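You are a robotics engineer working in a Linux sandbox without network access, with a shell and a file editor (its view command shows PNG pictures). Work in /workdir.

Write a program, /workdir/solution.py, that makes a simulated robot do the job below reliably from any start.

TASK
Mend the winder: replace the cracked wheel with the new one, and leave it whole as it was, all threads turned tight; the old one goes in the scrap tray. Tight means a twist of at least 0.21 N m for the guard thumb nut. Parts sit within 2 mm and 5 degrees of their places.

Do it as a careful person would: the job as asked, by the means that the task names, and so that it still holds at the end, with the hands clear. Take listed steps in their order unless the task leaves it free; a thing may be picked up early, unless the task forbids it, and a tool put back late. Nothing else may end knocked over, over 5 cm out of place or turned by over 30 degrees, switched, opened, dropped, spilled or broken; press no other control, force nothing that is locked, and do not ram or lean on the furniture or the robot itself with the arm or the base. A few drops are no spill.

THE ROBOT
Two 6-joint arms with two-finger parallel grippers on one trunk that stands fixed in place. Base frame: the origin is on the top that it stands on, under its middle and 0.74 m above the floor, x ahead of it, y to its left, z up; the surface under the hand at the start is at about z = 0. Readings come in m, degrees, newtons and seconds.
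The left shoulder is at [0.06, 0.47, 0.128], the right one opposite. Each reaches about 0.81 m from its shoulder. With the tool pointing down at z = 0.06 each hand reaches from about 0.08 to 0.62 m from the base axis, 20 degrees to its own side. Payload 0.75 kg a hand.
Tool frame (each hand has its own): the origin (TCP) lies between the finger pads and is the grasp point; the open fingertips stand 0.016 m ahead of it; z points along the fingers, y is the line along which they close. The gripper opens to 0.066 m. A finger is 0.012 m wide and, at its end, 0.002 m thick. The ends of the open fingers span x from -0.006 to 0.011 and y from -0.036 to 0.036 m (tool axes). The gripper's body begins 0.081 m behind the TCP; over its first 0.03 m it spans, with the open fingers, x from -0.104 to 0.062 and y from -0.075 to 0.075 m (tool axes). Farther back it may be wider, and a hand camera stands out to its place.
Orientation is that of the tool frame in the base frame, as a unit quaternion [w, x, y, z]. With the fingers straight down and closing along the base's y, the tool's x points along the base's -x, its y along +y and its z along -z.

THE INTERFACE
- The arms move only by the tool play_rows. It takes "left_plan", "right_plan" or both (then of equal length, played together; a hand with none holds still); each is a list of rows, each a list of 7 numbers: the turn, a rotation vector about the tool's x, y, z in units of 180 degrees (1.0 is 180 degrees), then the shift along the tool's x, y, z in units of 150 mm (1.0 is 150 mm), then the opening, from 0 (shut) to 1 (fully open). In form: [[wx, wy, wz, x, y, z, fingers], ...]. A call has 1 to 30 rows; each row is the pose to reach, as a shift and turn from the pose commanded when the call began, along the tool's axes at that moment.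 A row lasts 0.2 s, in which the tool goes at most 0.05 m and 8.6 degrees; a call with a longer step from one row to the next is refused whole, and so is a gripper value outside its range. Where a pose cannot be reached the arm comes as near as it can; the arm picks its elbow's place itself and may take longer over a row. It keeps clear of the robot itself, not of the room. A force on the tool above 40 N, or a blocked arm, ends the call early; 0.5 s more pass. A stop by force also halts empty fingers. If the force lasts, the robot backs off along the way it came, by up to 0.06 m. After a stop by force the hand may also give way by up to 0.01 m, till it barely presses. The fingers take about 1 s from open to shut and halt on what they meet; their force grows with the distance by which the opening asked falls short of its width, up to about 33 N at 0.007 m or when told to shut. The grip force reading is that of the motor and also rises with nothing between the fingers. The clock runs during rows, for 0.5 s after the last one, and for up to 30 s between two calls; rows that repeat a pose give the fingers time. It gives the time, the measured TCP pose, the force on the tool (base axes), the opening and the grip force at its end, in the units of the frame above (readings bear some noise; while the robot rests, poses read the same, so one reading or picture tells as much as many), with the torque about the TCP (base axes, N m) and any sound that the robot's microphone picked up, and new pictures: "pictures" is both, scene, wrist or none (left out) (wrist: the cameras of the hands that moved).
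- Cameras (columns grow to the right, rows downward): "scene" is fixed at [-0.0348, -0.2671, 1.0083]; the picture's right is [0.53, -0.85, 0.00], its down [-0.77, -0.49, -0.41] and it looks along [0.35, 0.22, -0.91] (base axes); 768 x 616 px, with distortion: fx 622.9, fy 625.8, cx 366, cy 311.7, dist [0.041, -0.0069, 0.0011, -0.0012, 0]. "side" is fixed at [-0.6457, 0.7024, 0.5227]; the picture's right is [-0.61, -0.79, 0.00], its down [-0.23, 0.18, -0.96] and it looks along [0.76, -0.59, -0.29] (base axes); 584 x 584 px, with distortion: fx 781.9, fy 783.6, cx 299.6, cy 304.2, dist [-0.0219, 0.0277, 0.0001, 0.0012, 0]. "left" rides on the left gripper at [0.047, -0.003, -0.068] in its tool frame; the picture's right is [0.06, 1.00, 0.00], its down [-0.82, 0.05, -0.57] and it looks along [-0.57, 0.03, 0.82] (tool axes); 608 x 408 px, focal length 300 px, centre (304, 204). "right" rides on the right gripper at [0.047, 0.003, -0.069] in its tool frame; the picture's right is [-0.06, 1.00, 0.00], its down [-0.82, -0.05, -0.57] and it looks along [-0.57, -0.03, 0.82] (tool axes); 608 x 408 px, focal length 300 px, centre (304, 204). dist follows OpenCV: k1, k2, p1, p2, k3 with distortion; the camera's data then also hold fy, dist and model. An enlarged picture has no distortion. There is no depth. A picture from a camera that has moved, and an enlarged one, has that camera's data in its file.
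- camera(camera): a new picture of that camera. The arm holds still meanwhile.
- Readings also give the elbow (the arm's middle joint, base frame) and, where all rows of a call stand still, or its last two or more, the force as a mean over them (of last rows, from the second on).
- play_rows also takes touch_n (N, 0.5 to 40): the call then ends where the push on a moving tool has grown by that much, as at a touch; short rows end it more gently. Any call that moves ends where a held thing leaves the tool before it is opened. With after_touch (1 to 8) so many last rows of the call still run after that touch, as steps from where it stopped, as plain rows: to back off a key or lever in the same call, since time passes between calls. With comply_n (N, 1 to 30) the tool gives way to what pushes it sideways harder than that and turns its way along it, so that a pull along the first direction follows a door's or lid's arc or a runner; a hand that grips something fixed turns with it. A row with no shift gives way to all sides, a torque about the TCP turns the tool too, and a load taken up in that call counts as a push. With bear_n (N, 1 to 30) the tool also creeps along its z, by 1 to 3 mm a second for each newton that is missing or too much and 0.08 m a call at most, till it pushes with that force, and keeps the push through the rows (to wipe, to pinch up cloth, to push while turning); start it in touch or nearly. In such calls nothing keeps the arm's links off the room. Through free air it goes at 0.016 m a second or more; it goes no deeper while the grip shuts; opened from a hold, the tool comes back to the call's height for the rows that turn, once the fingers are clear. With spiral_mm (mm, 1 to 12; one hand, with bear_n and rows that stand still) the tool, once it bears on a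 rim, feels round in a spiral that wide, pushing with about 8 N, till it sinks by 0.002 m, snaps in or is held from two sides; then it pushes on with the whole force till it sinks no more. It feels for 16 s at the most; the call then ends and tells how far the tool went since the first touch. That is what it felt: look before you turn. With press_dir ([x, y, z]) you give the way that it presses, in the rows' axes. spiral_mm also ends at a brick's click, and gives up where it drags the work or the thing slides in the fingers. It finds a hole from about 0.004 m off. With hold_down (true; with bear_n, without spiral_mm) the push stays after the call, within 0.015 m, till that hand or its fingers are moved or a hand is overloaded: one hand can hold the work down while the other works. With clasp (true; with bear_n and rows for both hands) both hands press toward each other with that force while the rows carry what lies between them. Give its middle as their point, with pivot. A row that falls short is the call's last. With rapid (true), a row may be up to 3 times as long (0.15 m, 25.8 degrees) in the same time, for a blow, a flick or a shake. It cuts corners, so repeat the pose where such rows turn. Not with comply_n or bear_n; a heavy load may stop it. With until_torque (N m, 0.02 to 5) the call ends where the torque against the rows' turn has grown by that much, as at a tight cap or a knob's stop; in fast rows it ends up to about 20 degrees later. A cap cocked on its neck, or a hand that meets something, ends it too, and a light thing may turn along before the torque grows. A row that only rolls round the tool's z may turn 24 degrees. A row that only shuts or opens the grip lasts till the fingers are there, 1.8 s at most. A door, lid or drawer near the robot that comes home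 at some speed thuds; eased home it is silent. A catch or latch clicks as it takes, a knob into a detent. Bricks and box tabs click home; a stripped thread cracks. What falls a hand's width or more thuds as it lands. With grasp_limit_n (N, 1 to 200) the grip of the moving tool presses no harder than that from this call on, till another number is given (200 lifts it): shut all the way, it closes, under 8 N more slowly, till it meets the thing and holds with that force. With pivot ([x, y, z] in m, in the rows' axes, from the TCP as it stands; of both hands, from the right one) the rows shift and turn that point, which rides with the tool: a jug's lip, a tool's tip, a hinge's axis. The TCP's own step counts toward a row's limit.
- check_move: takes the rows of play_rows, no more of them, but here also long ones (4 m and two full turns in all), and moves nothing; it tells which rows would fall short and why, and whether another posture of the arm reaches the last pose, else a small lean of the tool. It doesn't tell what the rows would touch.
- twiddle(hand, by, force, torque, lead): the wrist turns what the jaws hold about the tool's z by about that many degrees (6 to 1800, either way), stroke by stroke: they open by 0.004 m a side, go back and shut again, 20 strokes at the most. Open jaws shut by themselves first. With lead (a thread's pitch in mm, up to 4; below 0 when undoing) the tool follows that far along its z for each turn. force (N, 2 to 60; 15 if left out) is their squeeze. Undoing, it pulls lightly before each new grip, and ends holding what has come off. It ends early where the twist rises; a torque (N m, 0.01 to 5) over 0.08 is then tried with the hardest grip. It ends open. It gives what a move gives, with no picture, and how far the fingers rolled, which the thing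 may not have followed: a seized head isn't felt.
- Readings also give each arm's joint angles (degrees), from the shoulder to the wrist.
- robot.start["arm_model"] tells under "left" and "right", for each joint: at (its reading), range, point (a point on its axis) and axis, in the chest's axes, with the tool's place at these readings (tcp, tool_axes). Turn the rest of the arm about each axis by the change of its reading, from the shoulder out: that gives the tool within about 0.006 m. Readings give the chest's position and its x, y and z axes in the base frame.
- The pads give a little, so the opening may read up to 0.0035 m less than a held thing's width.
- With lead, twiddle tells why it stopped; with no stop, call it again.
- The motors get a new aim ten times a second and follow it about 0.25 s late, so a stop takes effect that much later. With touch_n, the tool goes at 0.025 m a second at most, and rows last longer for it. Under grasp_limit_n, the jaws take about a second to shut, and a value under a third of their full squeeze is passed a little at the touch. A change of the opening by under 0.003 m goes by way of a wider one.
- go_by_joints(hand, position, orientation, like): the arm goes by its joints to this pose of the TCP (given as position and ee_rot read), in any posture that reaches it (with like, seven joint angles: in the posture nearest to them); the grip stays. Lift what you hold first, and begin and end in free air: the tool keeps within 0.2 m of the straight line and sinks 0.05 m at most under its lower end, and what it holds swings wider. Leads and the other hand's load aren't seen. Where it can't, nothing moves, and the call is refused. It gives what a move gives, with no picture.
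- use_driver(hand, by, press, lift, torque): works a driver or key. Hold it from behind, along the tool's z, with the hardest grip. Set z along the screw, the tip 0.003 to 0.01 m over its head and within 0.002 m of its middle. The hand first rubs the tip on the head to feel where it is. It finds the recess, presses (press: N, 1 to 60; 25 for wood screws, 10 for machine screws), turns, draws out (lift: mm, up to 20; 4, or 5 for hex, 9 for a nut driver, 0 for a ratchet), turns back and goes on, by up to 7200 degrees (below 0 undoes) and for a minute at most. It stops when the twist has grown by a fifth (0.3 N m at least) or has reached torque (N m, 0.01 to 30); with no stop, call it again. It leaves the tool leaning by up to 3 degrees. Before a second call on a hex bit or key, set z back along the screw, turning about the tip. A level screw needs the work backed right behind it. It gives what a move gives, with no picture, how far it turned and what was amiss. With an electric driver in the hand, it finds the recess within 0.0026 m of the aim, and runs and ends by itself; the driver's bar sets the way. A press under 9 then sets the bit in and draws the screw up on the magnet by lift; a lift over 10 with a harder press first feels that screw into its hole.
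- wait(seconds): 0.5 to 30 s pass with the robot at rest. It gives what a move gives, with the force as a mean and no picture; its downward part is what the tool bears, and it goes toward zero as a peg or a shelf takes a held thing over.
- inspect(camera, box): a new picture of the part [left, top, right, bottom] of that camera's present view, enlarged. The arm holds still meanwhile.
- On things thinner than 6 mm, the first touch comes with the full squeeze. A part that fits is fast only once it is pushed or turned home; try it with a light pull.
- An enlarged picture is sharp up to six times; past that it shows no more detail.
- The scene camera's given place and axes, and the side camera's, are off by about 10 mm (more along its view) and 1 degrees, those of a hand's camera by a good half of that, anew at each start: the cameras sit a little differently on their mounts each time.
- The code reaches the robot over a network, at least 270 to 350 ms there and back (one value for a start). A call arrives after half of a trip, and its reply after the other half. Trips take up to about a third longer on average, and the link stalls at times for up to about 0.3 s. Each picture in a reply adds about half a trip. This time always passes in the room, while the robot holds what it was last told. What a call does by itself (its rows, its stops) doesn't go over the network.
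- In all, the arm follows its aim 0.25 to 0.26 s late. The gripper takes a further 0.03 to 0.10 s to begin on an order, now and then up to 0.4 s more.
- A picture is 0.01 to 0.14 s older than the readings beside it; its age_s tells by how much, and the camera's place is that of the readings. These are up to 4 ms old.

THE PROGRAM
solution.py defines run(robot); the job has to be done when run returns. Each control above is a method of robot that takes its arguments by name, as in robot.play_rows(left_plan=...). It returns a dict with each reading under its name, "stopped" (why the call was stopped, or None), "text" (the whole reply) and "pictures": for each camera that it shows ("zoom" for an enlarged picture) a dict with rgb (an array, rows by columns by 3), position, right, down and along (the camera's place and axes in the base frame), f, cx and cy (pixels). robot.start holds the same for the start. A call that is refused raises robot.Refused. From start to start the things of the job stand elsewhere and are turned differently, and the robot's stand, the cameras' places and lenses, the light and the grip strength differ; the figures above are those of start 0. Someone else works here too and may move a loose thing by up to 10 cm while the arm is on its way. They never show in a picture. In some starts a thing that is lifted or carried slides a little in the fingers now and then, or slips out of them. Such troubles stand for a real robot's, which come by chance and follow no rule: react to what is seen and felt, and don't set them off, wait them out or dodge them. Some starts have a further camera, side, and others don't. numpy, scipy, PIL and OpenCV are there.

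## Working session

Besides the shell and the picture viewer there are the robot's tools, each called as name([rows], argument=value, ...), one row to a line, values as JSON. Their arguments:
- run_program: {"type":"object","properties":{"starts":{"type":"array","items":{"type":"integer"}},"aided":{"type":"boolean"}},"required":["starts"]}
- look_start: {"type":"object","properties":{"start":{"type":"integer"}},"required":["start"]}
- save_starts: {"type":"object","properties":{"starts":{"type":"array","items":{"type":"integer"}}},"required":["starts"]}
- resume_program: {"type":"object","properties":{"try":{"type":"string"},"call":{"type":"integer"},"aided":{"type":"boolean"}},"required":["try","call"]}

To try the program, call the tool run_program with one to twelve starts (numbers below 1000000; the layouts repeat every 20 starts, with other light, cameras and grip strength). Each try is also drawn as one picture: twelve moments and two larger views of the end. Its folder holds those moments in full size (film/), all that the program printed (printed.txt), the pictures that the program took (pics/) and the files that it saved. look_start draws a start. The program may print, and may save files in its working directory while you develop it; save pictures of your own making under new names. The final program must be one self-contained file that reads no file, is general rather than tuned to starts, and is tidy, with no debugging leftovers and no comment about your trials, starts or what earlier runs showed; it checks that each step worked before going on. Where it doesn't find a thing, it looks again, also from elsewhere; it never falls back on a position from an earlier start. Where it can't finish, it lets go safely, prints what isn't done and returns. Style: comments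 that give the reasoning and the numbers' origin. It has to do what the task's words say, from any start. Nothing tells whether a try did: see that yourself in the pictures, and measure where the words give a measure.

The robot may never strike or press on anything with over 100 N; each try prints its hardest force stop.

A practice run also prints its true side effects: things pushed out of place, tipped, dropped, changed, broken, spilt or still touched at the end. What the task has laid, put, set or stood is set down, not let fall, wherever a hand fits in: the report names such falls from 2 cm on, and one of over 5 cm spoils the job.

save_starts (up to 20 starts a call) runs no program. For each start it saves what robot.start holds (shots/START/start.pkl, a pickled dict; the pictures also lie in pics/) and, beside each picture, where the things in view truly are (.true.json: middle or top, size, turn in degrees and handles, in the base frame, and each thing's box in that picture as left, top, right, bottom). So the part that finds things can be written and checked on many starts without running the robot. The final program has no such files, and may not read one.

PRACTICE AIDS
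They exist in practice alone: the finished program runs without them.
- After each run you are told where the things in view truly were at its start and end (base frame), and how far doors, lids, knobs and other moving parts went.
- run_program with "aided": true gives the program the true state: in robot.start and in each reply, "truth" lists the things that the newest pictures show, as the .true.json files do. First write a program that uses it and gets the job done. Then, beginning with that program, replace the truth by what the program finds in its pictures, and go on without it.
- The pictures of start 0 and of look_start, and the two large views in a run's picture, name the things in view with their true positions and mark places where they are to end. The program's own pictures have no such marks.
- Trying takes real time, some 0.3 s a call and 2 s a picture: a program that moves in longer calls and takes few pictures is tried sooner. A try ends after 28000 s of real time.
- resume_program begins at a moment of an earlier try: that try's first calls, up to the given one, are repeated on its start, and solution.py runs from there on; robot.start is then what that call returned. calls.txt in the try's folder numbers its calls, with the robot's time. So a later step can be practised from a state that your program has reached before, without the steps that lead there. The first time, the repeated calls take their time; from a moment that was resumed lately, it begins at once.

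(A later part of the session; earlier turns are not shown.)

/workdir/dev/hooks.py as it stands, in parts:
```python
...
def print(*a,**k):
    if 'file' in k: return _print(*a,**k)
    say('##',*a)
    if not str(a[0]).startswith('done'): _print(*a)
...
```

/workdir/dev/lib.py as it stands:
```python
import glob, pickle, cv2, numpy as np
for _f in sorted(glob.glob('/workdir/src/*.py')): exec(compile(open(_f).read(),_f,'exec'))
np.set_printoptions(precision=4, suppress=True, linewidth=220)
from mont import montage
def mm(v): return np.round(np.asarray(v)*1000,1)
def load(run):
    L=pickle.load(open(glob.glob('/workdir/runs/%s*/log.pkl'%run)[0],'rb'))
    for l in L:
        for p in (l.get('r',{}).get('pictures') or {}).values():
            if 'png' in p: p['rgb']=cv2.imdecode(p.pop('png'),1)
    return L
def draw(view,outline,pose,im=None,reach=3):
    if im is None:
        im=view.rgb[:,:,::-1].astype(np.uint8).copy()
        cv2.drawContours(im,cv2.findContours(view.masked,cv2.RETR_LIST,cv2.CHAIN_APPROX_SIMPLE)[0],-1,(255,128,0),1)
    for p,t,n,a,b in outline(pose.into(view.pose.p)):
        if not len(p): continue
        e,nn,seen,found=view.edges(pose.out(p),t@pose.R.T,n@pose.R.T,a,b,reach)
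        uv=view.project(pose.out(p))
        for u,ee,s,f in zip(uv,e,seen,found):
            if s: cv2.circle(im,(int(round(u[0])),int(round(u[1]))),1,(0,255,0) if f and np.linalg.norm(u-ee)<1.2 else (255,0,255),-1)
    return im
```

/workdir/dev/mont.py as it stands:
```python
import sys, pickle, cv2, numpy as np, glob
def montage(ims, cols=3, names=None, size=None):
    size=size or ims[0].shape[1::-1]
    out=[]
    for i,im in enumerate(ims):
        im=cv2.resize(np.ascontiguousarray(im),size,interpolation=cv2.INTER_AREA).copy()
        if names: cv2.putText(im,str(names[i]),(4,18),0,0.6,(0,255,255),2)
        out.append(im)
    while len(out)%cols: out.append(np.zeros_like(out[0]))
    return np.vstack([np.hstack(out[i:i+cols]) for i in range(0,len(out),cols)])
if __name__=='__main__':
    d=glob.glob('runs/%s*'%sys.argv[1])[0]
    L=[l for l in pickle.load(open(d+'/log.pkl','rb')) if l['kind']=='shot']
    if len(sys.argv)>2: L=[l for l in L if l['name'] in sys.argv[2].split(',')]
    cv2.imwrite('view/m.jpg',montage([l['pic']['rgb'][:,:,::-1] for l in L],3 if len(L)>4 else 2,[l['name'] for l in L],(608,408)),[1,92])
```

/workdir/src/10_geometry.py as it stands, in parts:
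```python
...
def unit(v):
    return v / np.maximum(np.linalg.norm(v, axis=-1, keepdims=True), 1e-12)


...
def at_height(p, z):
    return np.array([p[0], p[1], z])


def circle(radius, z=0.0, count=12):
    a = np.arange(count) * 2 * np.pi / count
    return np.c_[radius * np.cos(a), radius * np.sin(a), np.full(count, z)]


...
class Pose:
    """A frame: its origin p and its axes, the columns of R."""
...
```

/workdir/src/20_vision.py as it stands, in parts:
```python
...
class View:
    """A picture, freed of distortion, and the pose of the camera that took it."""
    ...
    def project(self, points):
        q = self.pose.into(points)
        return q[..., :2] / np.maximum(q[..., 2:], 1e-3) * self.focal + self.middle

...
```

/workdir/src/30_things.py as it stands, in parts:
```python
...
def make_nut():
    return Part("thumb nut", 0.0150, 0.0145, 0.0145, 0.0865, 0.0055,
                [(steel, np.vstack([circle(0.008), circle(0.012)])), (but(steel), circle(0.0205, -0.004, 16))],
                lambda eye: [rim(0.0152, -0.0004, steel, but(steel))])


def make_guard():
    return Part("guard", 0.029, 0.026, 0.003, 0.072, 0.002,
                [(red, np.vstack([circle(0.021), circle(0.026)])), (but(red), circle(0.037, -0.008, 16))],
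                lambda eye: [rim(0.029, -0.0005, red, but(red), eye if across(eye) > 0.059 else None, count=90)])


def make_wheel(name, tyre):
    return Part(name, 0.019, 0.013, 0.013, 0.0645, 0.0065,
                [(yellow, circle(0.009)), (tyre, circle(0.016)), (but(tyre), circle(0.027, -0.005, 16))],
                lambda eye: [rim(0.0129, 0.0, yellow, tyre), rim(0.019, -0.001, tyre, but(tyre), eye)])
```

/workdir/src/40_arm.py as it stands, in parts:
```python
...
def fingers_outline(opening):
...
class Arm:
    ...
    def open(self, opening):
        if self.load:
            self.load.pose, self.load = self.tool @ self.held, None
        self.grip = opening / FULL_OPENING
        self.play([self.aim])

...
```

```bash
                and abs(part.pose.p[2] - part.seated_top) < 0.0015)

    def bring(self, part, target, put):
        """Carry the part to target(), where put(part) lays it and tells whether it is right."""
        for _ in range(8):
            try:
                if not (self.arm and self.arm.load):
                    self.pick(part, target())
                arm = self.arm
                if self.arm_for(target(), arm.tool.p) is not arm and not arm.reaches(self.working_point(target())):
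                    self.set_aside(part, self.arms)  # for the other arm to take
                elif put(part):
                    return
            except Slipped as slip:
                print(slip)
                self.arm.open(FULL_OPENING)
                self.rise(max(self.arm.tool.p[2] + 0.02, 0.07))
        raise Trouble(f"the {part.name} doesn't get to its place")

    # -- the nut

    def grip_nut(self, roll, top, tolerance=0.0015):
        """Take a new grip on the nut, whose top is at that height, with the wrist at this roll."""
        arm, nut = self.arm, self.nut
        arm.open(nut.opening - 0.004)
        arm.twist(roll - arm.roll(arm.read))
        grip = Pose(self.over_spindle(top + nut.grasped.p[2]), upright(arm.tool.R))
        arm.lower(grip.shifted(UP * 0.0005))
        for _ in range(4):
            if arm.tool.p[2] < grip.p[2] - 0.002:
                arm.nudge(grip)
        arm.centre(grip, tolerance)
        if not arm.shut_on(nut):
            raise Trouble("the fingers don't close on the nut")

    def unscrew(self):
        nut = self.nut
        self.take_over(self.arm_for(nut.pose.p))
        arm = self.arm
        self.travel(self.tool_for(nut, nut.pose.p).shifted(UP * 0.03))
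        self.sight()
        risen = 0.0
        for _ in range(16):
            self.grip_nut(-ROLL_LIMIT, nut.seated_top + min(risen, THREAD_TRAVEL))
            arm.twist(2 * ROLL_LIMIT, PITCH * 2 * ROLL_LIMIT / 360 * (risen < THREAD_TRAVEL))
            risen += PITCH * 2 * ROLL_LIMIT / 360
            if risen > THREAD_TRAVEL + 0.0005:
                before = arm.tool.p[2]
                arm.shift(UP * 0.022, step=0.004, touch_n=14)
                if arm.tool.p[2] > before + 0.004:
                    arm.load, arm.held, nut.pose = nut, nut.grasped, None
                    self.rise(SPINDLE_TIP + 0.012 + nut.height + arm.held.p[2])
                    return
        raise Trouble("the nut doesn't come off")

    def screw_on(self, nut):
        if not self.slip_on(nut, nut.seated_top + THREAD_TRAVEL):
            return False
        arm, left = self.arm, THREAD_TRAVEL
        stroke = 2 * ROLL_LIMIT
        for count in range(14):
            self.grip_nut(ROLL_LIMIT, nut.seated_top + left)
            if count == 0:
                arm.shift(-UP * 0.003)  # a light push lets the thread catch
            fall = min(PITCH * stroke / 360, left)
            ran_free = arm.twist(-stroke, -fall, until_torque=0.14)
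            left = max(left - PITCH * (ROLL_LIMIT - arm.roll(arm.read)) / 360, 0)
            if not ran_free and left < 0.002 and self.tighten():
                nut.pose = Pose(self.over_spindle(nut.seated_top))
                self.rise(nut.seated_top + HOVER)
                return self.is_seated(nut)
        raise Trouble("the nut doesn't get tight")

    def tighten(self):
        """Turn the seated nut on in small steps. Tells whether it then bears the twist asked for, with a margin."""
        arm, nut = self.arm, self.nut
        roll = wrap(bearing(self.bench.winder.R[:, 0]) + SIGHT_YAW - arm.heading(arm.read.p))
        borne = 0.0
        for _ in range(3):
            # The wrist's own friction is read with open fingers, in the same way of turning.
            arm.open(nut.opening - 0.004)
            arm.twist(roll + 20 - arm.roll(arm.read))
            idle = np.mean([arm.twist(-8, rest=3) and arm.moment for _ in range(2)])
            self.sight()
            self.grip_nut(arm.roll(arm.read) - 4, nut.seated_top - 0.0005, 0.0008)
            twists = [0.0]
            while len(twists) < 11 and arm.roll(arm.read) > 8 - ROLL_LIMIT and np.mean(twists[-2:]) < TIGHTEN_TO:
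                arm.twist(-8, rest=3)
                twists.append(arm.moment - idle)
            borne = max(borne, np.convolve(twists, [0.5, 0.5]).max())
            if borne >= TIGHTEN_TO or borne < 0.08:
                break
        arm.open(nut.opening)
        print(f"the nut bears {borne:.2f} N m")
        return borne > 1.2 * TIGHT

    # -- all of it

    def steps(self):
        def spindle():
            return self.bench.winder.p
        return [("see what stands where", self.survey),
                ("unscrew the thumb nut", self.unscrew),
                ("set the nut aside", lambda: self.bring(self.nut, spindle, self.set_aside)),
                ("take off the guard", lambda: self.bring(self.guard, spindle, self.set_aside)),
                ("put the cracked wheel in the tray", lambda: self.bring(self.old, lambda: self.bench.tray.p, self.scrap)),
                ("fit the new wheel", lambda: self.bring(self.new, spindle, self.fit_on)),
                ("fit the guard", lambda: self.bring(self.guard, spindle, self.fit_on)),
                ("screw the nut on tight", lambda: self.bring(self.nut, spindle, self.screw_on))]

    def withdraw(self):
        """Set down what is still held, let go and take the hand away."""
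        arm = self.arm
        if arm:
            if arm.load:
                self.set_aside(arm.load)
            arm.open(min(max(arm.opening, 0.03) + 0.012, FULL_OPENING))
            self.rise(0.14)
            self.park()


def run(robot):
    job = Job(robot)
    steps = job.steps()
    try:
        while steps:
            steps[0][1]()
            print("done:", steps.pop(0)[0])
    except (Trouble, robot.Refused) as trouble:
        print(f"stopped, as {trouble}. Not done:", "; ".join(name for name, _ in steps))
    try:
        job.withdraw()
    except (Trouble, robot.Refused) as trouble:
        print(f"the hand can't withdraw, as {trouble}")
E
python3 - <<'E'
s=open('/workdir/src/40_arm.py').read()
s=s.replace('''        self.mount = self.read.inverse() @ View(robot.start["pictures"][side]).pose
''','''        self.full_view = View(robot.start["pictures"][side])
        self.mount = self.full_view.pose = self.read.inverse() @ self.full_view.pose
''').replace("            self.mount = fingers.inverse() @ self.mount\n","            self.mount = self.full_view.pose = fingers.inverse() @ self.mount\n")
open('/workdir/src/40_arm.py','w').write(s)
E
cat > dev/hooks.py <<'E'


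# ======================= development hooks =======================
import pickle, time, glob, traceback, sys
np.set_printoptions(precision=4, suppress=True, linewidth=220)
LOG=[]; TRACE=open('trace.txt','w'); FITS=[]
def mm(v): return np.round(np.asarray(v)*1000,1)
def say(*a): print(*a,file=TRACE,flush=True)
_print=print
def print(*a,**k):
    if 'file' in k: return _print(*a,**k)
    say('##',*a)
    if not str(a[0]).startswith('done'): _print(*a)
def pack(r):
    r=dict(r); r['pictures']={k:{**{a:b for a,b in p.items() if a!='rgb'},'png':cv2.imencode('.png',p['rgb'])[1]} for k,p in (r.get('pictures') or {}).items()}
    return r
def unpack(r):
    r=dict(r); r['pictures']={k:{**p,'rgb':cv2.imdecode(p['png'],1)} for k,p in r['pictures'].items()}
    return r
def where():
    names=[f.name for f in traceback.extract_stack() if f.name not in ('<module>','<lambda>','run','_run','call','where','wrapped','play','<listcomp>','fit') and f.filename==__file__]
    return '>'.join(names[-3:])
class Spy:
    def __init__(s,robot):
        s._r=robot; s.start=robot.start; s.Refused=robot.Refused; s.n=0; s.truth={}; s.queue=[]
        if REPLAY:
            old=pickle.load(open(glob.glob('/workdir/runs/%s*/log.pkl'%REPLAY[0])[0],'rb'))
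            s.start=unpack(old[0]['r']); s.queue=old[1:REPLAY[1]+1]
        LOG.append(dict(n=0,call='start',r=pack(s.start))); s.keep(s.start)
    def keep(s,r):
        for t in r.get('truth') or []:
            if 'centre' in t: s.truth[t['name']]={**t,'n':s.n}
    def __getattr__(s,name):
        def call(**kw):
            if s.queue:
                l=s.queue.pop(0); assert l['call']==name,('replay differs',l['n'],l['call'],name); r=unpack(l['r'])
            else: r=getattr(s._r,name)(**kw)
            s.n+=1; s.keep(r); LOG.append(dict(n=s.n,call=name,kw=kw,r=pack(r),where=where()))
            if name=='play_rows':
                a=[a for a in JOB.arms if a.side+'_plan' in kw][0]; sd=a.side; W=JOB.bench.winder
                p=np.array(r[sd+'_position'])+a.shift_error-(W.p if W else 0)
                more=[l for l in r['text'].split('\n') if l and not l.startswith(('left','right','chest','time','stopped'))]
                say('%4d %s %5.0f %s'%(s.n,sd[0],r['time'],where()),len(kw[sd+'_plan']),'p',*mm(p),'lag',*mm(a.aim.p-a.read.p).round().astype(int),'F',*r[sd+'_force'],'M',r[sd+'_moment'][2],'o',round(r[sd+'_opening']*1000,1),(r['stopped'] or '')[:150],*more)
            return r
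        return call
TRUE={'thumb nut':'guard thumb nut','guard':'wheel guard','cracked wheel':'cracked wheel','new wheel':'new wheel'}
def truth_of(part):
    t=SPY.truth.get(TRUE[part.name]); 
    if not t or t['n']<SPY.n-1 or SPY.spindle is None: return None
    return np.array(t['centre'])+UP*part.height/2-SPY.spindle, t.get('tilt')
_fit=View.fit
def fit(self,outline,guess,sd,td,reach=12):
    pose,share=_fit(self,outline,guess,sd,td,reach)
    part=[p for p in JOB.bench.parts if p.outline is outline]; kind=part[0].name if part else outline.__name__; more=''
    if part and JOB.bench.winder:
        inhand=where().endswith('measure_load'); P=JOB.arm.tool@pose if inhand else pose; t=truth_of(part[0])
        more='at %s tilt %.1f'%(mm(P.p-JOB.bench.winder.p),angle_between(P.R[:,2],UP))+(' ERR %s truetilt %s'%(mm(P.p-JOB.bench.winder.p-t[0]),t[1]) if t else '')+(' held %s'%mm(pose.p) if inhand else '')
    say('%4d    fit %s %s share %.2f moved %s %s'%(SPY.n,where(),kind,share,mm(pose.p-guess.p),np.round(np.degrees(rotvec_of(pose.R@guess.R.T)),1)),more)
    FITS.append(dict(n=SPY.n,kind=kind,where=where(),cam=(self.pose.p,self.pose.R),guess=(guess.p,guess.R),got=(pose.p,pose.R),share=share,sd=sd,td=td,reach=reach,mask=cv2.imencode('.png',self.masked)[1],truth=part and truth_of(part[0]),W=JOB.bench.winder and (JOB.bench.winder.p,JOB.bench.winder.R),tool=JOB.arm and (JOB.arm.tool.p,JOB.arm.tool.R),opening=JOB.arm and JOB.arm.opening))
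    return pose,share
View.fit=fit
_cand=View.candidates
def candidates(self,*a,**k):
    c=_cand(self,*a,**k); say('%4d    scan %s'%(SPY.n,where()),[round(float(s),2) for _,s in c]); return c
View.candidates=candidates
_init=Job.__init__
def init(self,robot):
    global JOB; JOB=self; _init(self,robot)
Job.__init__=init
_run=run
def run(robot):
    global SPY
    SPY=Spy(robot); g=SPY.truth.get('wheel guard'); SPY.spindle=at_height(g['centre'],0) if g else None; t=time.time()
    try: _run(SPY)
    except Exception: _print(traceback.format_exc()[-900:]); say(traceback.format_exc())
    finally:
        pickle.dump(LOG,open('log.pkl','wb')); pickle.dump(FITS,open('fits.pkl','wb')); _print('real s',round(time.time()-t))
E
cat > dev/build.sh <<'E'
#!/bin/bash
# usage: build.sh            final program;  build.sh dev [RUN CALL]   with hooks (and replay)
cd /workdir; cat src/*.py > solution.py
if [ -n "$1" ]; then
  if [ -n "$2" ]; then echo "REPLAY=('$2',$3)" >> solution.py; else echo "REPLAY=None" >> solution.py; fi
  cat dev/hooks.py >> solution.py
fi
python3 -m py_compile solution.py
E
dev/build.sh dev; wc -l solution.py
```

```text
1311 solution.py
```

run_program(starts=[0], aided=true)

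```text
start 0: the program ran to its end; ended at 338 s after 233 calls; force stops 0; side effects: none; picture: runs/015_start0/film.png
truly, at the start (base frame, m): new wheel middle [0.298, 0.292, 0.007], turned 17.0 degrees; wheel guard middle [0.295, 0.08, 0.059], turned -90.0 degrees; guard thumb nut middle [0.295, 0.08, 0.079], turned -90.0 degrees; scrap tray top [0.275, -0.16, 0.004], turned -90.0 degrees; leaflet middle [0.547, 0.097, 0.133], turned -87.0 degrees; flask cup middle [0.615, -0.46, 0.232], turned -90.0 degrees; vacuum flask middle [0.615, -0.46, 0.127], turned -90.0 degrees; scrap tray middle [0.275, -0.16, 0.013], turned -90.0 degrees
truly, at the end (base frame, m): new wheel middle [0.298, 0.292, 0.007], turned 17.0 degrees; wheel guard middle [0.174, 0.009, 0.013], turned -178.0 degrees; guard thumb nut middle [0.197, 0.09, 0.008], turned -58.0 degrees; cracked wheel middle [0.295, 0.08, 0.058], turned -90.0 degrees; scrap tray top [0.275, -0.16, 0.004], turned -90.0 degrees; flask cup middle [0.615, -0.46, 0.232], turned -90.0 degrees; scrap tray middle [0.275, -0.16, 0.013], turned -90.0 degrees; vacuum flask middle [0.615, -0.46, 0.127], turned -90.0 degrees
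stopped, as the cracked wheel can't be found. Not done: put the cracked wheel in the tray; fit the new wheel; fit the guard; screw the nut on tight
real s 329
```

```bash
cd /workdir; wc -l src/*.py; cat > dev/t.sh <<'E'
#!/bin/bash
# t.sh RUN from to [pattern]
awk -v a=$2 -v b=$3 '($1+0>=a && $1+0<=b && $1!="##") || ($1=="##" && last>=a && last<=b) {print} $1!="##"{last=$1+0}' /workdir/runs/$1*/trace.txt | grep -E "${4:-.}" | sed -E 's/ +/ /g; s/\[ /[/g; s/stopped in row/STOP/; s/\((left|right) hand\): //' | cut -c1-${5:-210}
E
chmod +x dev/t.sh; dev/t.sh 015 0 400 "fit |scan|##|STOP|stopped" | cut -c1-200
```

```text
    7 src/00_head.py
   95 src/10_geometry.py
  234 src/20_vision.py
  100 src/30_things.py
  226 src/40_arm.py
  117 src/50_bench.py
  454 src/60_job.py
 1233 total
 4 scan survey>find_leaflet>candidates [0.95]
 4 fit survey>find_leaflet leaflet_outline share 0.57 moved [-1.6 -0.8 0.6] [0.6 0.1 -3. ] 
 4 scan survey>find_winder>candidates [0.88, 0.71, 0.58]
 4 fit survey>find_winder winder_outline share 0.79 moved [1.9 -1.3 0. ] [0. 0. -1.1] 
 4 scan survey>find_tray>candidates [1.0]
 4 fit survey>find_tray tray_outline share 0.95 moved [5. 2.7 0.1] [0. -0. -0.6] 
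 5 scan survey>find_part>candidates [0.69, 0.25, 0.25]
 6 fit survey>find_part new wheel share 0.72 moved [-1.6 0.5 1.6] [3.1 -0.6 0. ] at [5.5 211.8 14.6] tilt 3.2 ERR [2.5 -0.2 1.1] truetilt 0
## done: see what stands where
 11 fit take_over>get_bearings>calibrate <lambda> share 0.97 moved [-0.4 0.7 3. ] [-0.1 0.3 0.4] 
 12 scan take_over>get_bearings>candidates [0.95, 0.26, 0.24]
 12 fit unscrew>take_over>get_bearings winder_outline share 0.70 moved [4.2 0.3 -1. ] [2.3 -0.8 -0.2] 
 14 fit unscrew>sight winder_outline share 0.87 moved [0.5 0.2 0.7] [-0.1 -0.1 -0.1] 
## done: unscrew the thumb nut
 64 fit set_aside>put_down>measure_load thumb nut share 0.22 moved [-0.7 0.1 1.4] [-0.3 0.3 0. ] at [-1.5 3.7 118.5] tilt 2.4 ERR [-0.5 1.7 -2.8] truetilt 3 held [-0.7 0.1 6.9]
 64 fit set_aside>put_down>measure_load thumb nut share 0.21 moved [1.3 0.7 -1.5] [0.1 -0.6 0. ] at [-1.8 1.4 121.4] tilt 3.1 ERR [-0.8 -0.6 0.1] truetilt 3 held [1.3 0.7 4. ]
 73 l 153 put_down>sink>shift 8 p -98.7 9.9 19.4 lag -3 2 -5 F -0.7 2.4 1.0 M 0.04 o 28.5 STOP 6 the force on the tool changed by as much as was asked; the commanded pose now lies on the row's line, a
 76 scan see>find_part>candidates [0.79, 0.52, 0.44]
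 77 fit set_aside>see>find_part thumb nut share 0.47 moved [-1.4 -2. -1.9] [-0.4 0.5 -0. ] at [-98.1 9.8 12.6] tilt 0.7 ERR [-0.1 -0.2 -2.7] truetilt 0
## done: set the nut aside
 81 fit pick>see>sight winder_outline share 0.97 moved [-0.1 0.2 0.6] [0.1 -0.1 -0.1] 
 82 scan see>find_part>candidates [1.0, 0.44, 0.33]
 83 fit pick>see>find_part guard share 1.00 moved [0.3 -0.2 -1.2] [-0.1 0.3 0. ] at [0.3 -0.2 72. ] tilt 0.4 ERR [0.3 -0.2 -0. ] truetilt 0
 93 fit close_in>see>sight winder_outline share 0.97 moved [-0.1 -0.4 -0.5] [0. 0.2 -0.1] 
 94 scan see>find_part>candidates [0.99, 0.47, 0.41]
 95 fit close_in>see>find_part guard share 0.97 moved [1.8 0.1 -1.4] [-0.3 0.6 0. ] at [0.1 -0.1 71.8] tilt 0.6 ERR [0.1 -0.1 -0.2] truetilt 0
 99 fit close_in>see>sight winder_outline share 1.00 moved [-0.2 0.4 -0.1] [-0. 0.1 -0.1] 
 100 scan see>find_part>candidates [0.94, 0.49, 0.48]
 101 fit close_in>see>find_part guard share 0.86 moved [0.1 -0.4 0. ] [-0.2 -0. 0. ] at [0.1 -0.4 72. ] tilt 0.2 ERR [0.1 -0.4 0. ] truetilt 0
 104 fit set_aside>put_down>measure_load guard share 0.57 moved [0.3 0.5 0.1] [-0. 0.2 0. ] at [0.5 0.5 128.6] tilt 1.4 ERR [0.5 -0.5 -0.4] truetilt 1 held [-0.8 -0.2 1. ]
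 111 l 206 put_down>sink>shift 8 p -119.8 -71.2 27.0 lag -2 5 -6 F 0.4 -0.5 1.1 M -0.01 o 56.5 STOP 6 the force on the tool changed by as much as was asked; the commanded pose now lies on the row's li
 114 scan see>find_part>candidates [0.98, 0.36, 0.35]
 115 fit set_aside>see>find_part guard share 0.81 moved [0.3 -1.8 -0.9] [-0.3 -0.5 -0. ] at [-120.3 -71.4 25.1] tilt 0.6 ERR [0.7 -0.4 -0.9] truetilt 0
## done: take off the guard
 119 fit pick>see>sight winder_outline share 0.90 moved [0.7 -0.5 -0.2] [-0. -0.2 0.2] 
 120 scan see>find_part>candidates []
 121 scan find>find_part>candidates [0.29, 0.25, 0.24]
 122 fit search>find>find_part cracked wheel share 0.68 moved [0.1 2. 2.7] [3.2 -0.2 0. ] at [5.2 211.3 15.7] tilt 3.2 ERR [5.2 211.3 -48.8] truetilt 0
 125 scan see>find_part>candidates [0.67, 0.37, 0.25]
 126 fit pick>see>find_part cracked wheel share 0.66 moved [-0.2 -1.2 2.1] [0.7 -1.3 -0. ] at [0.9 212. 15.1] tilt 1.5 ERR [0.9 212. -49.4] truetilt 0
 135 scan see>find_part>candidates [0.42, 0.31, 0.23]
 136 fit close_in>see>find_part cracked wheel share 0.78 moved [-0.5 -0.3 3.1] [-0.5 0. 0. ] at [0.4 211.7 16.1] tilt 0.5 ERR [0.4 211.7 -48.4] truetilt 0
 140 scan see>find_part>candidates [0.39, 0.27, 0.23]
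 141 fit close_in>see>find_part cracked wheel share 0.21 moved [0.6 0.1 1.4] [-0.2 -1. 0. ] at [1. 211.8 14.4] tilt 1.1 ERR [1. 211.8 -50.1] truetilt 0
 142 fit close_in>see>find_part cracked wheel share 0.15 moved [1. 3.8 -1.5] [0.4 0. 0. ] at [113.5 125.5 11.5] tilt 0.4 ERR [113.5 125.5 -53. ] truetilt 0
 143 fit close_in>see>find_part cracked wheel share 0.05 moved [0. -0.6 0. ] [-0. -0. -0.] at [138.5 231.1 13. ] tilt 0.0 ERR [138.5 231.1 -51.5] truetilt 0
 148 scan see>find_part>candidates [0.55, 0.28, 0.24]
 149 fit pick>see>find_part cracked wheel share 0.70 moved [0. -0.1 1.5] [1.1 -1. 0. ] at [0.5 211.6 14.5] tilt 1.5 ERR [0.5 211.6 -50. ] truetilt 0
 158 scan see>find_part>candidates [0.47, 0.27, 0.23]
 159 fit close_in>see>find_part cracked wheel share 0.00 moved [0. 0. 0.] [0. 0. 0.] at [0.5 211.6 13. ] tilt 0.0 ERR [0.5 211.6 -51.5] truetilt 0
 160 fit close_in>see>find_part cracked wheel share 0.19 moved [1. 3.8 -1.4] [0.3 0.1 -0. ] at [117.5 129.4 11.6] tilt 0.3 ERR [117.5 129.4 -52.9] truetilt 0
 161 fit close_in>see>find_part cracked wheel share 0.04 moved [0.3 -0.5 0.7] [-0. -0. -0.] at [136.8 231.1 13.7] tilt 0.0 ERR [136.8 231.1 -50.8] truetilt 0
 166 scan see>find_part>candidates [0.67, 0.27, 0.23]
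 167 fit pick>see>find_part cracked wheel share 0.58 moved [-0.4 0.3 2.9] [-0. -0.4 -0. ] at [0.1 211.9 15.9] tilt 0.4 ERR [0.1 211.9 -48.6] truetilt 0
 175 scan see>find_part>candidates [0.24, 0.23, 0.22]
 176 fit close_in>see>find_part cracked wheel share 0.17 moved [0.8 5. -2.2] [0.5 0.1 -0. ] at [118.9 134.9 10.8] tilt 0.5 ERR [118.9 134.9 -53.7] truetilt 0
 177 fit close_in>see>find_part cracked wheel share 0.04 moved [-0.1 -0.5 -0.2] [0. -0. -0.] at [140. 231.4 12.8] tilt 0.0 ERR [140. 231.4 -51.7] truetilt 0
 178 fit close_in>see>find_part cracked wheel share 0.06 moved [-0.7 0.1 -1.2] [0. 0.1 -0. ] at [115.4 210. 11.8] tilt 0.1 ERR [115.4 210. -52.7] truetilt 0
 183 scan see>find_part>candidates [0.38, 0.24, 0.22]
 184 fit pick>see>find_part cracked wheel share 0.16 moved [-0.5 2.9 -2.2] [0. 0. 0.] at [121.5 114.8 10.8] tilt 0.0 ERR [121.5 114.8 -53.7] truetilt 0
 185 fit pick>see>find_part cracked wheel share 0.63 moved [-1.5 -0. 1.5] [0.9 -1.2 0. ] at [0.6 211.8 14.5] tilt 1.5 ERR [0.6 211.8 -50. ] truetilt 0
 194 scan see>find_part>candidates [0.25, 0.21, 0.2]
 195 fit close_in>see>find_part cracked wheel share 0.11 moved [0.7 5.7 -2.8] [0.6 0.1 -0. ] at [119.2 139.5 10.2] tilt 0.6 ERR [119.2 139.5 -54.3] truetilt 0
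 196 fit close_in>see>find_part cracked wheel share 0.06 moved [-0.4 -0.7 -0.7] [-0.1 0.1 -0. ] at [114.1 207.1 12.3] tilt 0.1 ERR [114.1 207.1 -52.2] truetilt 0
 197 fit close_in>see>find_part cracked wheel share 0.08 moved [-0.9 -2.3 -0.7] [-0.2 0.1 -0. ] at [115.6 169.6 12.3] tilt 0.3 ERR [115.6 169.6 -52.2] truetilt 0
 202 scan see>find_part>candidates [0.59, 0.3, 0.23]
 203 fit pick>see>find_part cracked wheel share 0.53 moved [-0.4 -0.3 3.1] [-0.1 -0.4 -0. ] at [0.1 211.6 16.1] tilt 0.4 ERR [0.1 211.6 -48.4] truetilt 0
 211 scan see>find_part>candidates [0.26, 0.24, 0.23]
 212 fit close_in>see>find_part cracked wheel share 0.13 moved [-1.7 -0.9 -2.5] [-0.1 0.2 -0. ] at [118.4 152.7 10.5] tilt 0.2 ERR [118.4 152.7 -54. ] truetilt 0
 213 fit close_in>see>find_part cracked wheel share 0.07 moved [-1.8 -0.1 -3.1] [-0. 0.2 0. ] at [118.4 201.4 9.9] tilt 0.2 ERR [118.4 201.4 -54.6] truetilt 0
 214 fit close_in>see>find_part cracked wheel share 0.05 moved [0.1 -0.5 0.1] [-0. -0. -0.] at [140.2 231. 13.1] tilt 0.0 ERR [140.2 231. -51.4] truetilt 0
 219 scan see>find_part>candidates [0.74, 0.31, 0.25]
 220 fit pick>see>find_part cracked wheel share 0.36 moved [-0.1 -1.7 2.9] [0.1 -0.1 -0. ] at [0. 211.8 15.9] tilt 0.2 ERR [0. 211.8 -48.6] truetilt 0
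 221 fit pick>see>find_part cracked wheel share 0.11 moved [-1.1 1.8 -2.5] [0.1 0.1 0. ] at [121. 129.4 10.5] tilt 0.1 ERR [121. 129.4 -54. ] truetilt 0
 222 fit pick>see>find_part cracked wheel share 0.15 moved [1.9 -0. 0.8] [-0. 0.1 0. ] at [16. 135.5 13.8] tilt 0.1 ERR [16. 135.5 -50.7] truetilt 0
 223 scan find>find_part>candidates [0.27, 0.25, 0.25]
 224 fit search>find>find_part cracked wheel share 0.00 moved [0. 0. 0.] [0. 0. 0.] at [159.1 -128.7 13. ] tilt 0.0 ERR [159.1 -128.7 -51.5] truetilt 0
 225 fit search>find>find_part cracked wheel share 0.00 moved [0. 0. 0.] [0. 0. 0.] at [161.1 -188.7 13. ] tilt 0.0 ERR [161.1 -188.7 -51.5] truetilt 0
 226 fit search>find>find_part cracked wheel share 0.00 moved [0. 0. 0.] [0. 0. 0.] at [-304.9 -456.7 13. ] tilt 0.0 ERR [-304.9 -456.7 -51.5] truetilt 0
 228 scan find>find_part>candidates [0.27, 0.25, 0.25]
 229 fit search>find>find_part cracked wheel share 0.00 moved [0. 0. 0.] [0. 0. 0.] at [159.1 -128.7 13. ] tilt 0.0 ERR [159.1 -128.7 -51.5] truetilt 0
 230 fit search>find>find_part cracked wheel share 0.00 moved [0. 0. 0.] [0. 0. 0.] at [161.1 -188.7 13. ] tilt 0.0 ERR [161.1 -188.7 -51.5] truetilt 0
 231 fit search>find>find_part cracked wheel share 0.00 moved [0. 0. 0.] [0. 0. 0.] at [-304.9 -456.7 13. ] tilt 0.0 ERR [-304.9 -456.7 -51.5] truetilt 0
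## stopped, as the cracked wheel can't be found. Not done: put the cracked wheel in the tray; fit the new wheel; fit the guard; screw the nut on tight
```

```bash
cd /workdir; cat >> dev/lib.py <<'E'
def fits(run):
    d=glob.glob('/workdir/runs/%s*'%run)[0]
    L={l['n']:l for l in pickle.load(open(d+'/log.pkl','rb'))}
    for f in pickle.load(open(d+'/fits.pkl','rb')):
        f['pic']=list(L[f['n']]['r']['pictures'].values())[0]; f['run']=d.split('/')[-1]
        yield f
def view_of(f):
    v=View({**f['pic'],'rgb':cv2.imdecode(f['pic']['png'],1)}); v.pose=Pose(*f['cam']); v.masked=cv2.imdecode(f['mask'],0); return v
def parts(): return {p.name:p for p in (make_nut(),make_guard(),make_old_wheel(),make_new_wheel())} if 'make_old_wheel' in globals() else {p.name:p for p in (make_nut(),make_guard(),make_wheel('cracked wheel',steel),make_wheel('new wheel',black))}
def outline_of(f): return parts()[f['kind']].outline if f['kind'] in parts() else fingers_outline(f['opening']) if f['kind']=='<lambda>' else globals()[f['kind']]
E
cat > dev/showfit.py <<'E'
from lib import *
import sys
ims=[];names=[]
for arg in sys.argv[1:]:
    run,ns=arg.split(':'); ns=[int(x) for x in ns.split(',')]; F={f['n']:f for f in fits(run)}
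    L=None
    for n in ns:
        if n in F: f=F[n]; ims.append(draw(view_of(f),outline_of(f),Pose(*f['got']))); names.append('%s %d %.2f'%(run[-7:],n,f['share']))
        else:
            L=L or {l['n']:l for l in load(run)}; ims.append(list(L[n]['r']['pictures'].values())[0]['rgb'][:,:,::-1]); names.append('%s %d'%(run[-7:],n))
sz=(608,408) if len(ims)<=6 else (456,306)
cv2.imwrite('view/m.jpg',montage(ims,2 if len(ims) in(2,4) else 3 if len(ims)<=9 else 4,names,sz),[1,90])
E
python3 dev/showfit.py 015:64,77,104,120,126,6
```

```text
(no output)
```

View /workdir/view/m.jpg

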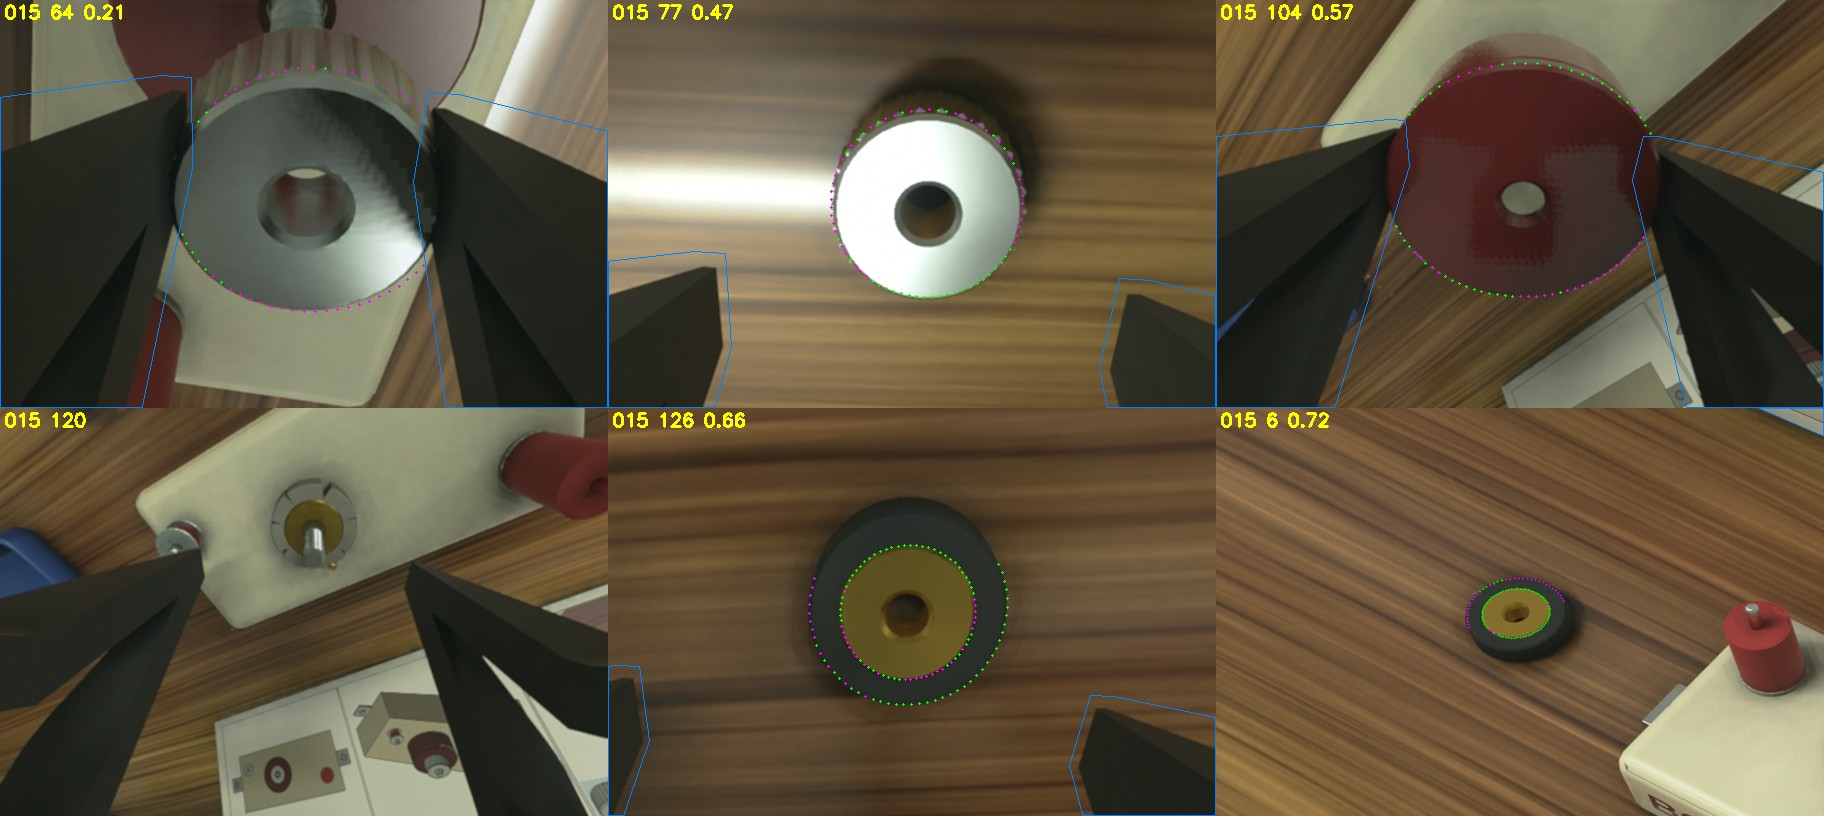

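```bash
cd /workdir; cat > dev/radial.py <<'E'
from lib import *
from scipy.optimize import minimize
V=pickle.load(open('dev/v8.pkl','rb'))
def view(n):
    rgb,p,R,f,m,tp,tR,o,s=V[n]; v=View(dict(rgb=rgb,f=f[0],cx=m[0]+.5,cy=m[1]+.5,position=p,right=R[:,0],down=R[:,1],along=R[:,2])); return v
def polar(v,c,rs,n=180):
    pts=c+circle(1,0,n)[:,None]*rs[None,:,None]
    return cv2.remap(v.rgb,v.project(pts).astype(np.float32),None,cv2.INTER_CUBIC)
def rect(v,c,half,px=300):
    g=np.linspace(-half,half,px); pts=c+np.stack(np.meshgrid(g,g)+(np.zeros((px,px)),),-1)
    return cv2.remap(v.rgb,v.project(pts).astype(np.float32),None,cv2.INTER_CUBIC)
out=[]
for n,c,r0,col in ((7,(.295,.08,.0865),.0137,0),(94,(.197,.148,.015),.0137,0),(145,(.295,.08,.0645),.013,0),(157,(.295,.08,.0645),.013,0),(187,(.194,.06,.013),.013,0),(98,(.295,.08,.072),.028,0),(108,(.295,.08,.072),.028,0),(137,(.197,.236,.026),.028,0)):
    v=view(n); c=np.array(c); rs=np.arange(r0-.0012,r0+.0012,.00004)
    def cost(x):
        P=polar(v,c+[x[0]/1000,x[1]/1000,0],rs); g=np.minimum(np.linalg.norm(gaussian_filter1d(P,2,axis=1,order=1),axis=2),2).mean(0); return -g.max()
    x=min(([a,b] for a in np.arange(-2.5,2.6,.25) for b in np.arange(-2.5,2.6,.25)),key=cost); x=minimize(cost,x,method='Nelder-Mead',options=dict(initial_simplex=[x,np.add(x,[.1,0]),np.add(x,[0,.1])])).x
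    c=c+[x[0]/1000,x[1]/1000,0]; rs=np.arange(.002,r0*1.6,.00004); P=polar(v,c,rs)
    g=np.linalg.norm(gaussian_filter1d(P,2,axis=1,order=1),axis=2); e=v.pose.p-c; near=circle(1,0,180)@unit(at_height(e,0))
    print(n,'centre off',x.round(2),'eye',mm(e))
    for nm,sel in (('near',near>.5),('side',abs(near)<.4),('far',near<-.5)):
        m=np.median(g[sel],0); pk=[i for i in range(3,len(m)-3) if m[i]==m[i-3:i+4].max() and m[i]>.35]
        print('   ',nm,[(round(float(rs[i]*1000),2),round(float(m[i]),1)) for i in pk])
    out.append(np.clip(cv2.resize(P[:,:,::-1],(450,300)),0,255).astype(np.uint8))
cv2.imwrite('view/m.jpg',montage(out,4),[1,90])
E
python3 dev/radial.py
```

```text
7 centre off [ 0.97 -0.13] eye [-43.   21.7 114.4]
    near [(2.52, 5.3), (3.04, 2.3), (3.36, 1.4), (4.4, 4.0), (5.4, 1.3), (14.52, 2.7), (15.8, 4.3), (16.28, 3.3), (18.0, 0.4)]
    side [(2.52, 0.8), (2.96, 0.7), (3.92, 1.5), (4.16, 1.5), (5.36, 1.2), (15.08, 3.2), (16.0, 0.6)]
    far [(4.92, 0.7), (5.36, 0.6), (13.52, 0.7), (14.56, 3.1), (19.36, 3.0), (20.48, 1.1), (20.76, 1.6), (20.96, 1.8), (21.28, 1.6), (21.48, 1.6)]
94 centre off [1.05 0.57] eye [-45.2  24.4 119. ]
    near [(2.24, 0.4), (4.84, 7.7), (5.52, 0.5), (14.32, 3.6), (15.44, 5.8), (16.04, 2.4), (16.84, 0.6), (17.12, 0.6), (17.36, 0.6), (17.52, 0.6), (18.08, 0.9), (18.52, 0.8), (19.0, 0.8), (19.72, 0.4), (19.96, 0.4), (20.24, 0.4), (20.48, 0.5), (20.88, 0.4), (21.24, 0.4), (21.4, 0.4), (21.64, 0.4)]
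    side [(3.36, 0.5), (3.52, 0.5), (4.24, 3.8), (5.36, 1.7), (14.28, 4.2), (14.88, 2.5), (16.16, 0.5), (16.6, 0.5), (17.0, 0.4), (17.44, 0.4), (17.92, 0.4), (18.12, 0.4), (18.48, 0.4), (19.04, 0.4), (19.48, 0.5), (19.76, 0.4), (20.28, 0.4)]
    far [(2.28, 0.5), (2.68, 0.4), (3.76, 9.5), (5.28, 5.0), (14.16, 4.6), (15.8, 0.4), (16.56, 0.4), (17.08, 0.5), (17.52, 0.4)]
145 centre off [-0.16  0.07] eye [-45.3  19.3 106.1]
    near [(2.96, 1.2), (4.48, 1.0), (5.08, 1.7), (5.68, 0.4), (6.04, 0.4), (6.32, 0.4), (7.0, 0.4), (7.64, 0.4), (12.44, 1.9), (13.24, 7.1), (18.48, 1.6), (19.52, 4.5), (20.2, 0.4), (20.36, 0.4)]
    side [(2.44, 0.7), (3.12, 0.8), (3.4, 1.1), (3.92, 2.6), (4.4, 4.0), (5.32, 1.7), (7.36, 0.8), (7.56, 0.8), (12.76, 3.7), (13.32, 6.7), (18.56, 1.8), (19.24, 2.8), (20.12, 0.6), (20.36, 0.6)]
    far [(2.16, 0.7), (2.56, 0.6), (3.32, 0.7), (3.6, 0.8), (4.68, 1.2), (4.92, 1.3), (5.16, 1.0), (5.44, 1.0), (5.68, 1.2), (6.04, 0.9), (6.56, 0.6), (7.0, 0.6), (7.24, 0.6), (7.48, 0.4), (7.68, 0.4), (8.0, 0.4), (8.24, 0.4), (8.56, 0.4), (8.96, 0.5), (9.16, 0.5), (9.68, 0.6), (9.92, 0.5), (10.08, 0.6), (10.64, 0.6), (10.88, 0.7), (11.12, 0.5), (11.72, 0.6), (11.92, 0.7), (12.88, 2.2), (13.4, 4.2), (14.32, 0.4), (18.6, 1.2), (19.0, 2.9), (19.68, 0.4), (19.92, 0.4), (20.24, 0.4), (20.44, 0.4)]
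157 centre off [-0.14  0.19] eye [-42.4  21.4  75.1]
    near [(2.44, 0.8), (3.2, 1.3), (4.04, 0.5), (4.6, 1.9), (5.08, 2.0), (5.84, 0.6), (6.04, 0.6), (6.52, 0.5), (11.84, 0.4), (12.44, 3.4), (13.36, 7.4), (18.6, 2.1), (19.6, 3.9), (20.12, 0.4), (20.32, 0.4), (20.48, 0.4)]
    side [(2.48, 0.4), (2.96, 0.8), (3.28, 0.9), (3.6, 1.0), (4.0, 3.8), (4.4, 4.8), (5.32, 1.4), (5.8, 0.4), (6.68, 1.6), (7.16, 0.5), (7.64, 0.4), (8.36, 0.4), (12.68, 6.3), (13.28, 6.7), (18.6, 3.8), (19.12, 4.5), (19.76, 0.5), (19.92, 0.6), (20.12, 0.5), (20.28, 0.5), (20.6, 0.6)]
    far [(2.24, 3.0), (2.48, 2.3), (3.08, 1.5), (3.68, 0.7), (4.04, 1.0), (4.28, 0.9), (4.96, 0.9), (5.24, 1.1), (5.68, 1.1), (6.04, 0.9), (6.2, 0.8), (6.6, 0.8), (7.04, 0.7), (7.36, 0.6), (7.88, 0.6), (8.2, 0.7), (8.44, 0.5), (8.8, 0.6), (9.56, 0.6), (9.92, 0.5), (10.2, 0.5), (10.6, 0.5), (10.84, 0.4), (11.16, 0.5), (11.4, 0.4), (11.72, 0.4), (12.04, 0.4), (13.04, 2.2), (13.36, 2.8), (14.12, 0.4), (14.4, 0.4), (15.44, 0.4), (18.4, 1.2), (18.8, 2.4), (19.52, 0.4), (19.88, 0.4), (20.12, 0.4), (20.28, 0.4), (20.44, 0.5)]
187 centre off [ 0.25 -0.25] eye [-44.2  22.4 118.8]
    near [(2.12, 0.4), (2.56, 0.6), (3.04, 0.9), (3.32, 0.8), (4.36, 5.1), (5.12, 2.2), (12.4, 3.6), (13.28, 8.1), (18.56, 0.9), (19.56, 6.7), (20.28, 0.7), (20.64, 0.8)]
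    side [(3.0, 0.5), (3.56, 0.5), (4.36, 1.9), (5.32, 1.9), (12.68, 2.8), (13.32, 7.0), (18.68, 2.0), (19.4, 4.5), (20.16, 0.5), (20.56, 0.5)]
    far [(2.96, 0.4), (4.16, 6.7), (5.68, 2.4), (13.0, 2.4), (13.48, 5.9), (18.92, 5.0), (20.08, 0.4), (20.44, 0.5)]
98 centre off [ 0.   -0.25] eye [-44.9  19.8 130.2]
    near [(2.36, 1.5), (2.52, 1.5), (3.24, 3.6), (3.44, 3.5), (3.84, 10.8), (4.88, 3.4), (5.76, 2.4), (28.12, 1.1), (28.36, 1.4), (28.8, 7.5), (29.28, 3.3), (29.64, 2.9), (30.16, 0.6), (30.44, 0.6), (31.08, 0.8), (31.32, 0.8), (31.64, 0.6), (32.52, 0.4), (33.04, 0.6), (33.28, 0.6), (33.64, 0.4), (34.0, 0.4), (34.36, 0.4), (34.56, 0.4), (34.92, 0.4), (35.08, 0.4), (35.44, 0.4), (36.8, 0.4)]
    side [(2.48, 5.3), (3.2, 6.0), (3.6, 8.3), (4.44, 3.4), (5.0, 0.9), (5.96, 0.9), (6.44, 1.1), (28.0, 1.5), (28.56, 5.0), (28.84, 4.4), (29.88, 0.4), (30.2, 0.4), (30.44, 0.4), (31.16, 0.5), (32.08, 0.4), (34.04, 0.4), (34.4, 0.5)]
    far [(2.2, 1.4), (2.36, 1.4), (2.56, 1.4), (3.24, 1.4), (3.4, 1.4), (3.56, 1.4), (4.32, 2.3), (4.48, 2.3), (4.92, 2.0), (5.72, 1.4), (6.12, 1.0), (6.4, 1.0), (7.16, 0.4), (7.32, 0.4), (12.32, 0.4), (28.68, 5.7), (29.72, 0.4), (29.88, 0.4), (30.16, 0.5), (30.56, 0.5), (31.16, 0.5), (31.64, 0.5), (32.04, 0.5), (32.2, 0.5), (32.72, 0.4), (32.88, 0.5), (33.08, 0.5), (33.32, 0.5), (33.48, 0.5), (33.68, 0.5), (34.08, 0.4), (34.36, 0.4), (35.12, 0.6), (35.36, 0.6), (35.52, 0.6), (35.84, 0.5), (36.32, 0.5), (36.56, 0.5), (36.88, 0.5), (37.08, 0.5), (37.48, 0.4), (37.8, 0.4), (38.56, 0.4), (38.84, 0.4), (39.52, 0.5), (39.84, 0.5), (40.2, 0.5), (40.6, 0.4), (40.92, 0.5), (41.48, 0.6), (41.8, 0.5), (41.96, 0.5), (42.4, 0.5), (43.08, 0.4), (43.64, 0.4)]
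108 centre off [-0.04  0.07] eye [-43.3  20.7  73.9]
    near [(2.36, 1.5), (3.0, 6.2), (3.6, 12.6), (4.2, 1.3), (4.92, 4.2), (5.56, 1.7), (6.76, 0.4), (11.08, 0.4), (11.44, 0.4), (11.72, 0.4), (11.88, 0.4), (27.88, 2.1), (28.84, 11.6), (29.48, 4.9), (30.6, 0.6), (31.0, 0.5), (31.6, 0.6), (31.84, 0.5)]
    side [(2.6, 6.3), (3.4, 2.6), (3.84, 1.6), (4.56, 4.2), (5.16, 0.5), (6.04, 1.2), (6.88, 0.5), (7.08, 0.4), (10.72, 0.4), (10.96, 0.4), (11.96, 0.4), (12.2, 0.4), (28.36, 1.7), (28.88, 4.9), (29.76, 0.5), (30.0, 0.4), (30.16, 0.5), (30.36, 0.5), (30.96, 0.4), (31.2, 0.4), (31.68, 0.4), (32.04, 0.4), (32.52, 0.5), (42.56, 0.4)]
    far [(2.32, 0.9), (3.04, 1.0), (3.56, 1.0), (3.96, 1.1), (4.36, 0.9), (4.72, 0.9), (5.2, 1.2), (5.56, 0.7), (5.76, 0.8), (6.48, 1.0), (6.92, 0.6), (7.24, 0.7), (7.48, 0.5), (7.84, 0.5), (8.16, 0.6), (8.4, 0.6), (8.72, 0.5), (9.2, 0.5), (9.48, 0.5), (10.2, 0.5), (10.64, 0.4), (11.04, 0.4), (11.32, 0.4), (11.6, 0.4), (11.96, 0.4), (12.44, 0.4), (12.88, 0.4), (13.2, 0.4), (14.08, 0.5), (14.28, 0.4), (14.56, 0.4), (14.8, 0.5), (15.44, 0.4), (15.84, 0.4), (16.0, 0.4), (16.6, 0.4), (28.76, 3.3), (29.92, 0.5), (30.2, 0.5), (30.64, 0.4), (31.16, 0.4), (31.52, 0.4), (31.76, 0.4), (32.12, 0.4), (32.28, 0.5), (32.52, 0.4), (33.28, 0.4), (34.0, 0.5), (34.2, 0.4), (34.48, 0.5), (35.08, 0.4), (35.44, 0.4), (36.04, 0.4), (36.4, 0.5), (36.88, 0.5), (37.56, 0.5), (38.4, 0.5), (38.68, 0.5), (39.0, 0.4), (40.04, 0.5), (40.6, 0.4), (40.84, 0.4), (42.04, 0.4), (42.28, 0.4), (42.52, 0.4), (42.96, 0.5), (43.44, 0.4), (43.64, 0.4), (43.96, 0.4)]
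137 centre off [-0.96  0.84] eye [-47.4  23.9 118.6]
    near [(2.92, 0.5), (3.52, 0.4), (4.6, 2.0), (5.56, 1.3), (27.72, 1.1), (28.64, 2.3), (29.12, 1.2), (29.6, 1.0), (30.52, 0.5), (31.16, 0.6), (31.4, 0.7), (31.88, 0.6), (32.12, 0.7), (32.44, 0.6), (32.72, 0.5), (32.96, 0.5), (33.4, 0.4), (33.64, 0.4), (33.88, 0.4), (34.32, 0.4), (34.84, 0.4), (35.12, 0.4), (35.68, 0.4), (36.44, 0.4), (41.92, 0.4), (42.16, 0.4), (42.52, 0.4), (44.24, 0.4)]
    side [(4.24, 1.9), (5.96, 1.4), (7.36, 0.4), (7.6, 0.4), (9.52, 0.5), (11.4, 0.4), (28.24, 1.8), (28.68, 1.8), (29.64, 0.4), (31.12, 0.4), (31.96, 0.4), (32.48, 0.4), (33.44, 0.4), (34.04, 0.4), (34.2, 0.4), (42.32, 0.4)]
    far [(2.56, 0.4), (3.96, 2.4), (4.24, 2.5), (6.0, 0.4), (6.56, 1.7), (14.92, 0.4), (15.24, 0.4), (15.72, 0.4), (15.96, 0.4), (16.2, 0.5), (16.96, 0.5), (17.36, 0.4), (17.76, 0.4), (18.32, 0.4), (28.64, 1.5), (29.04, 1.2)]
```

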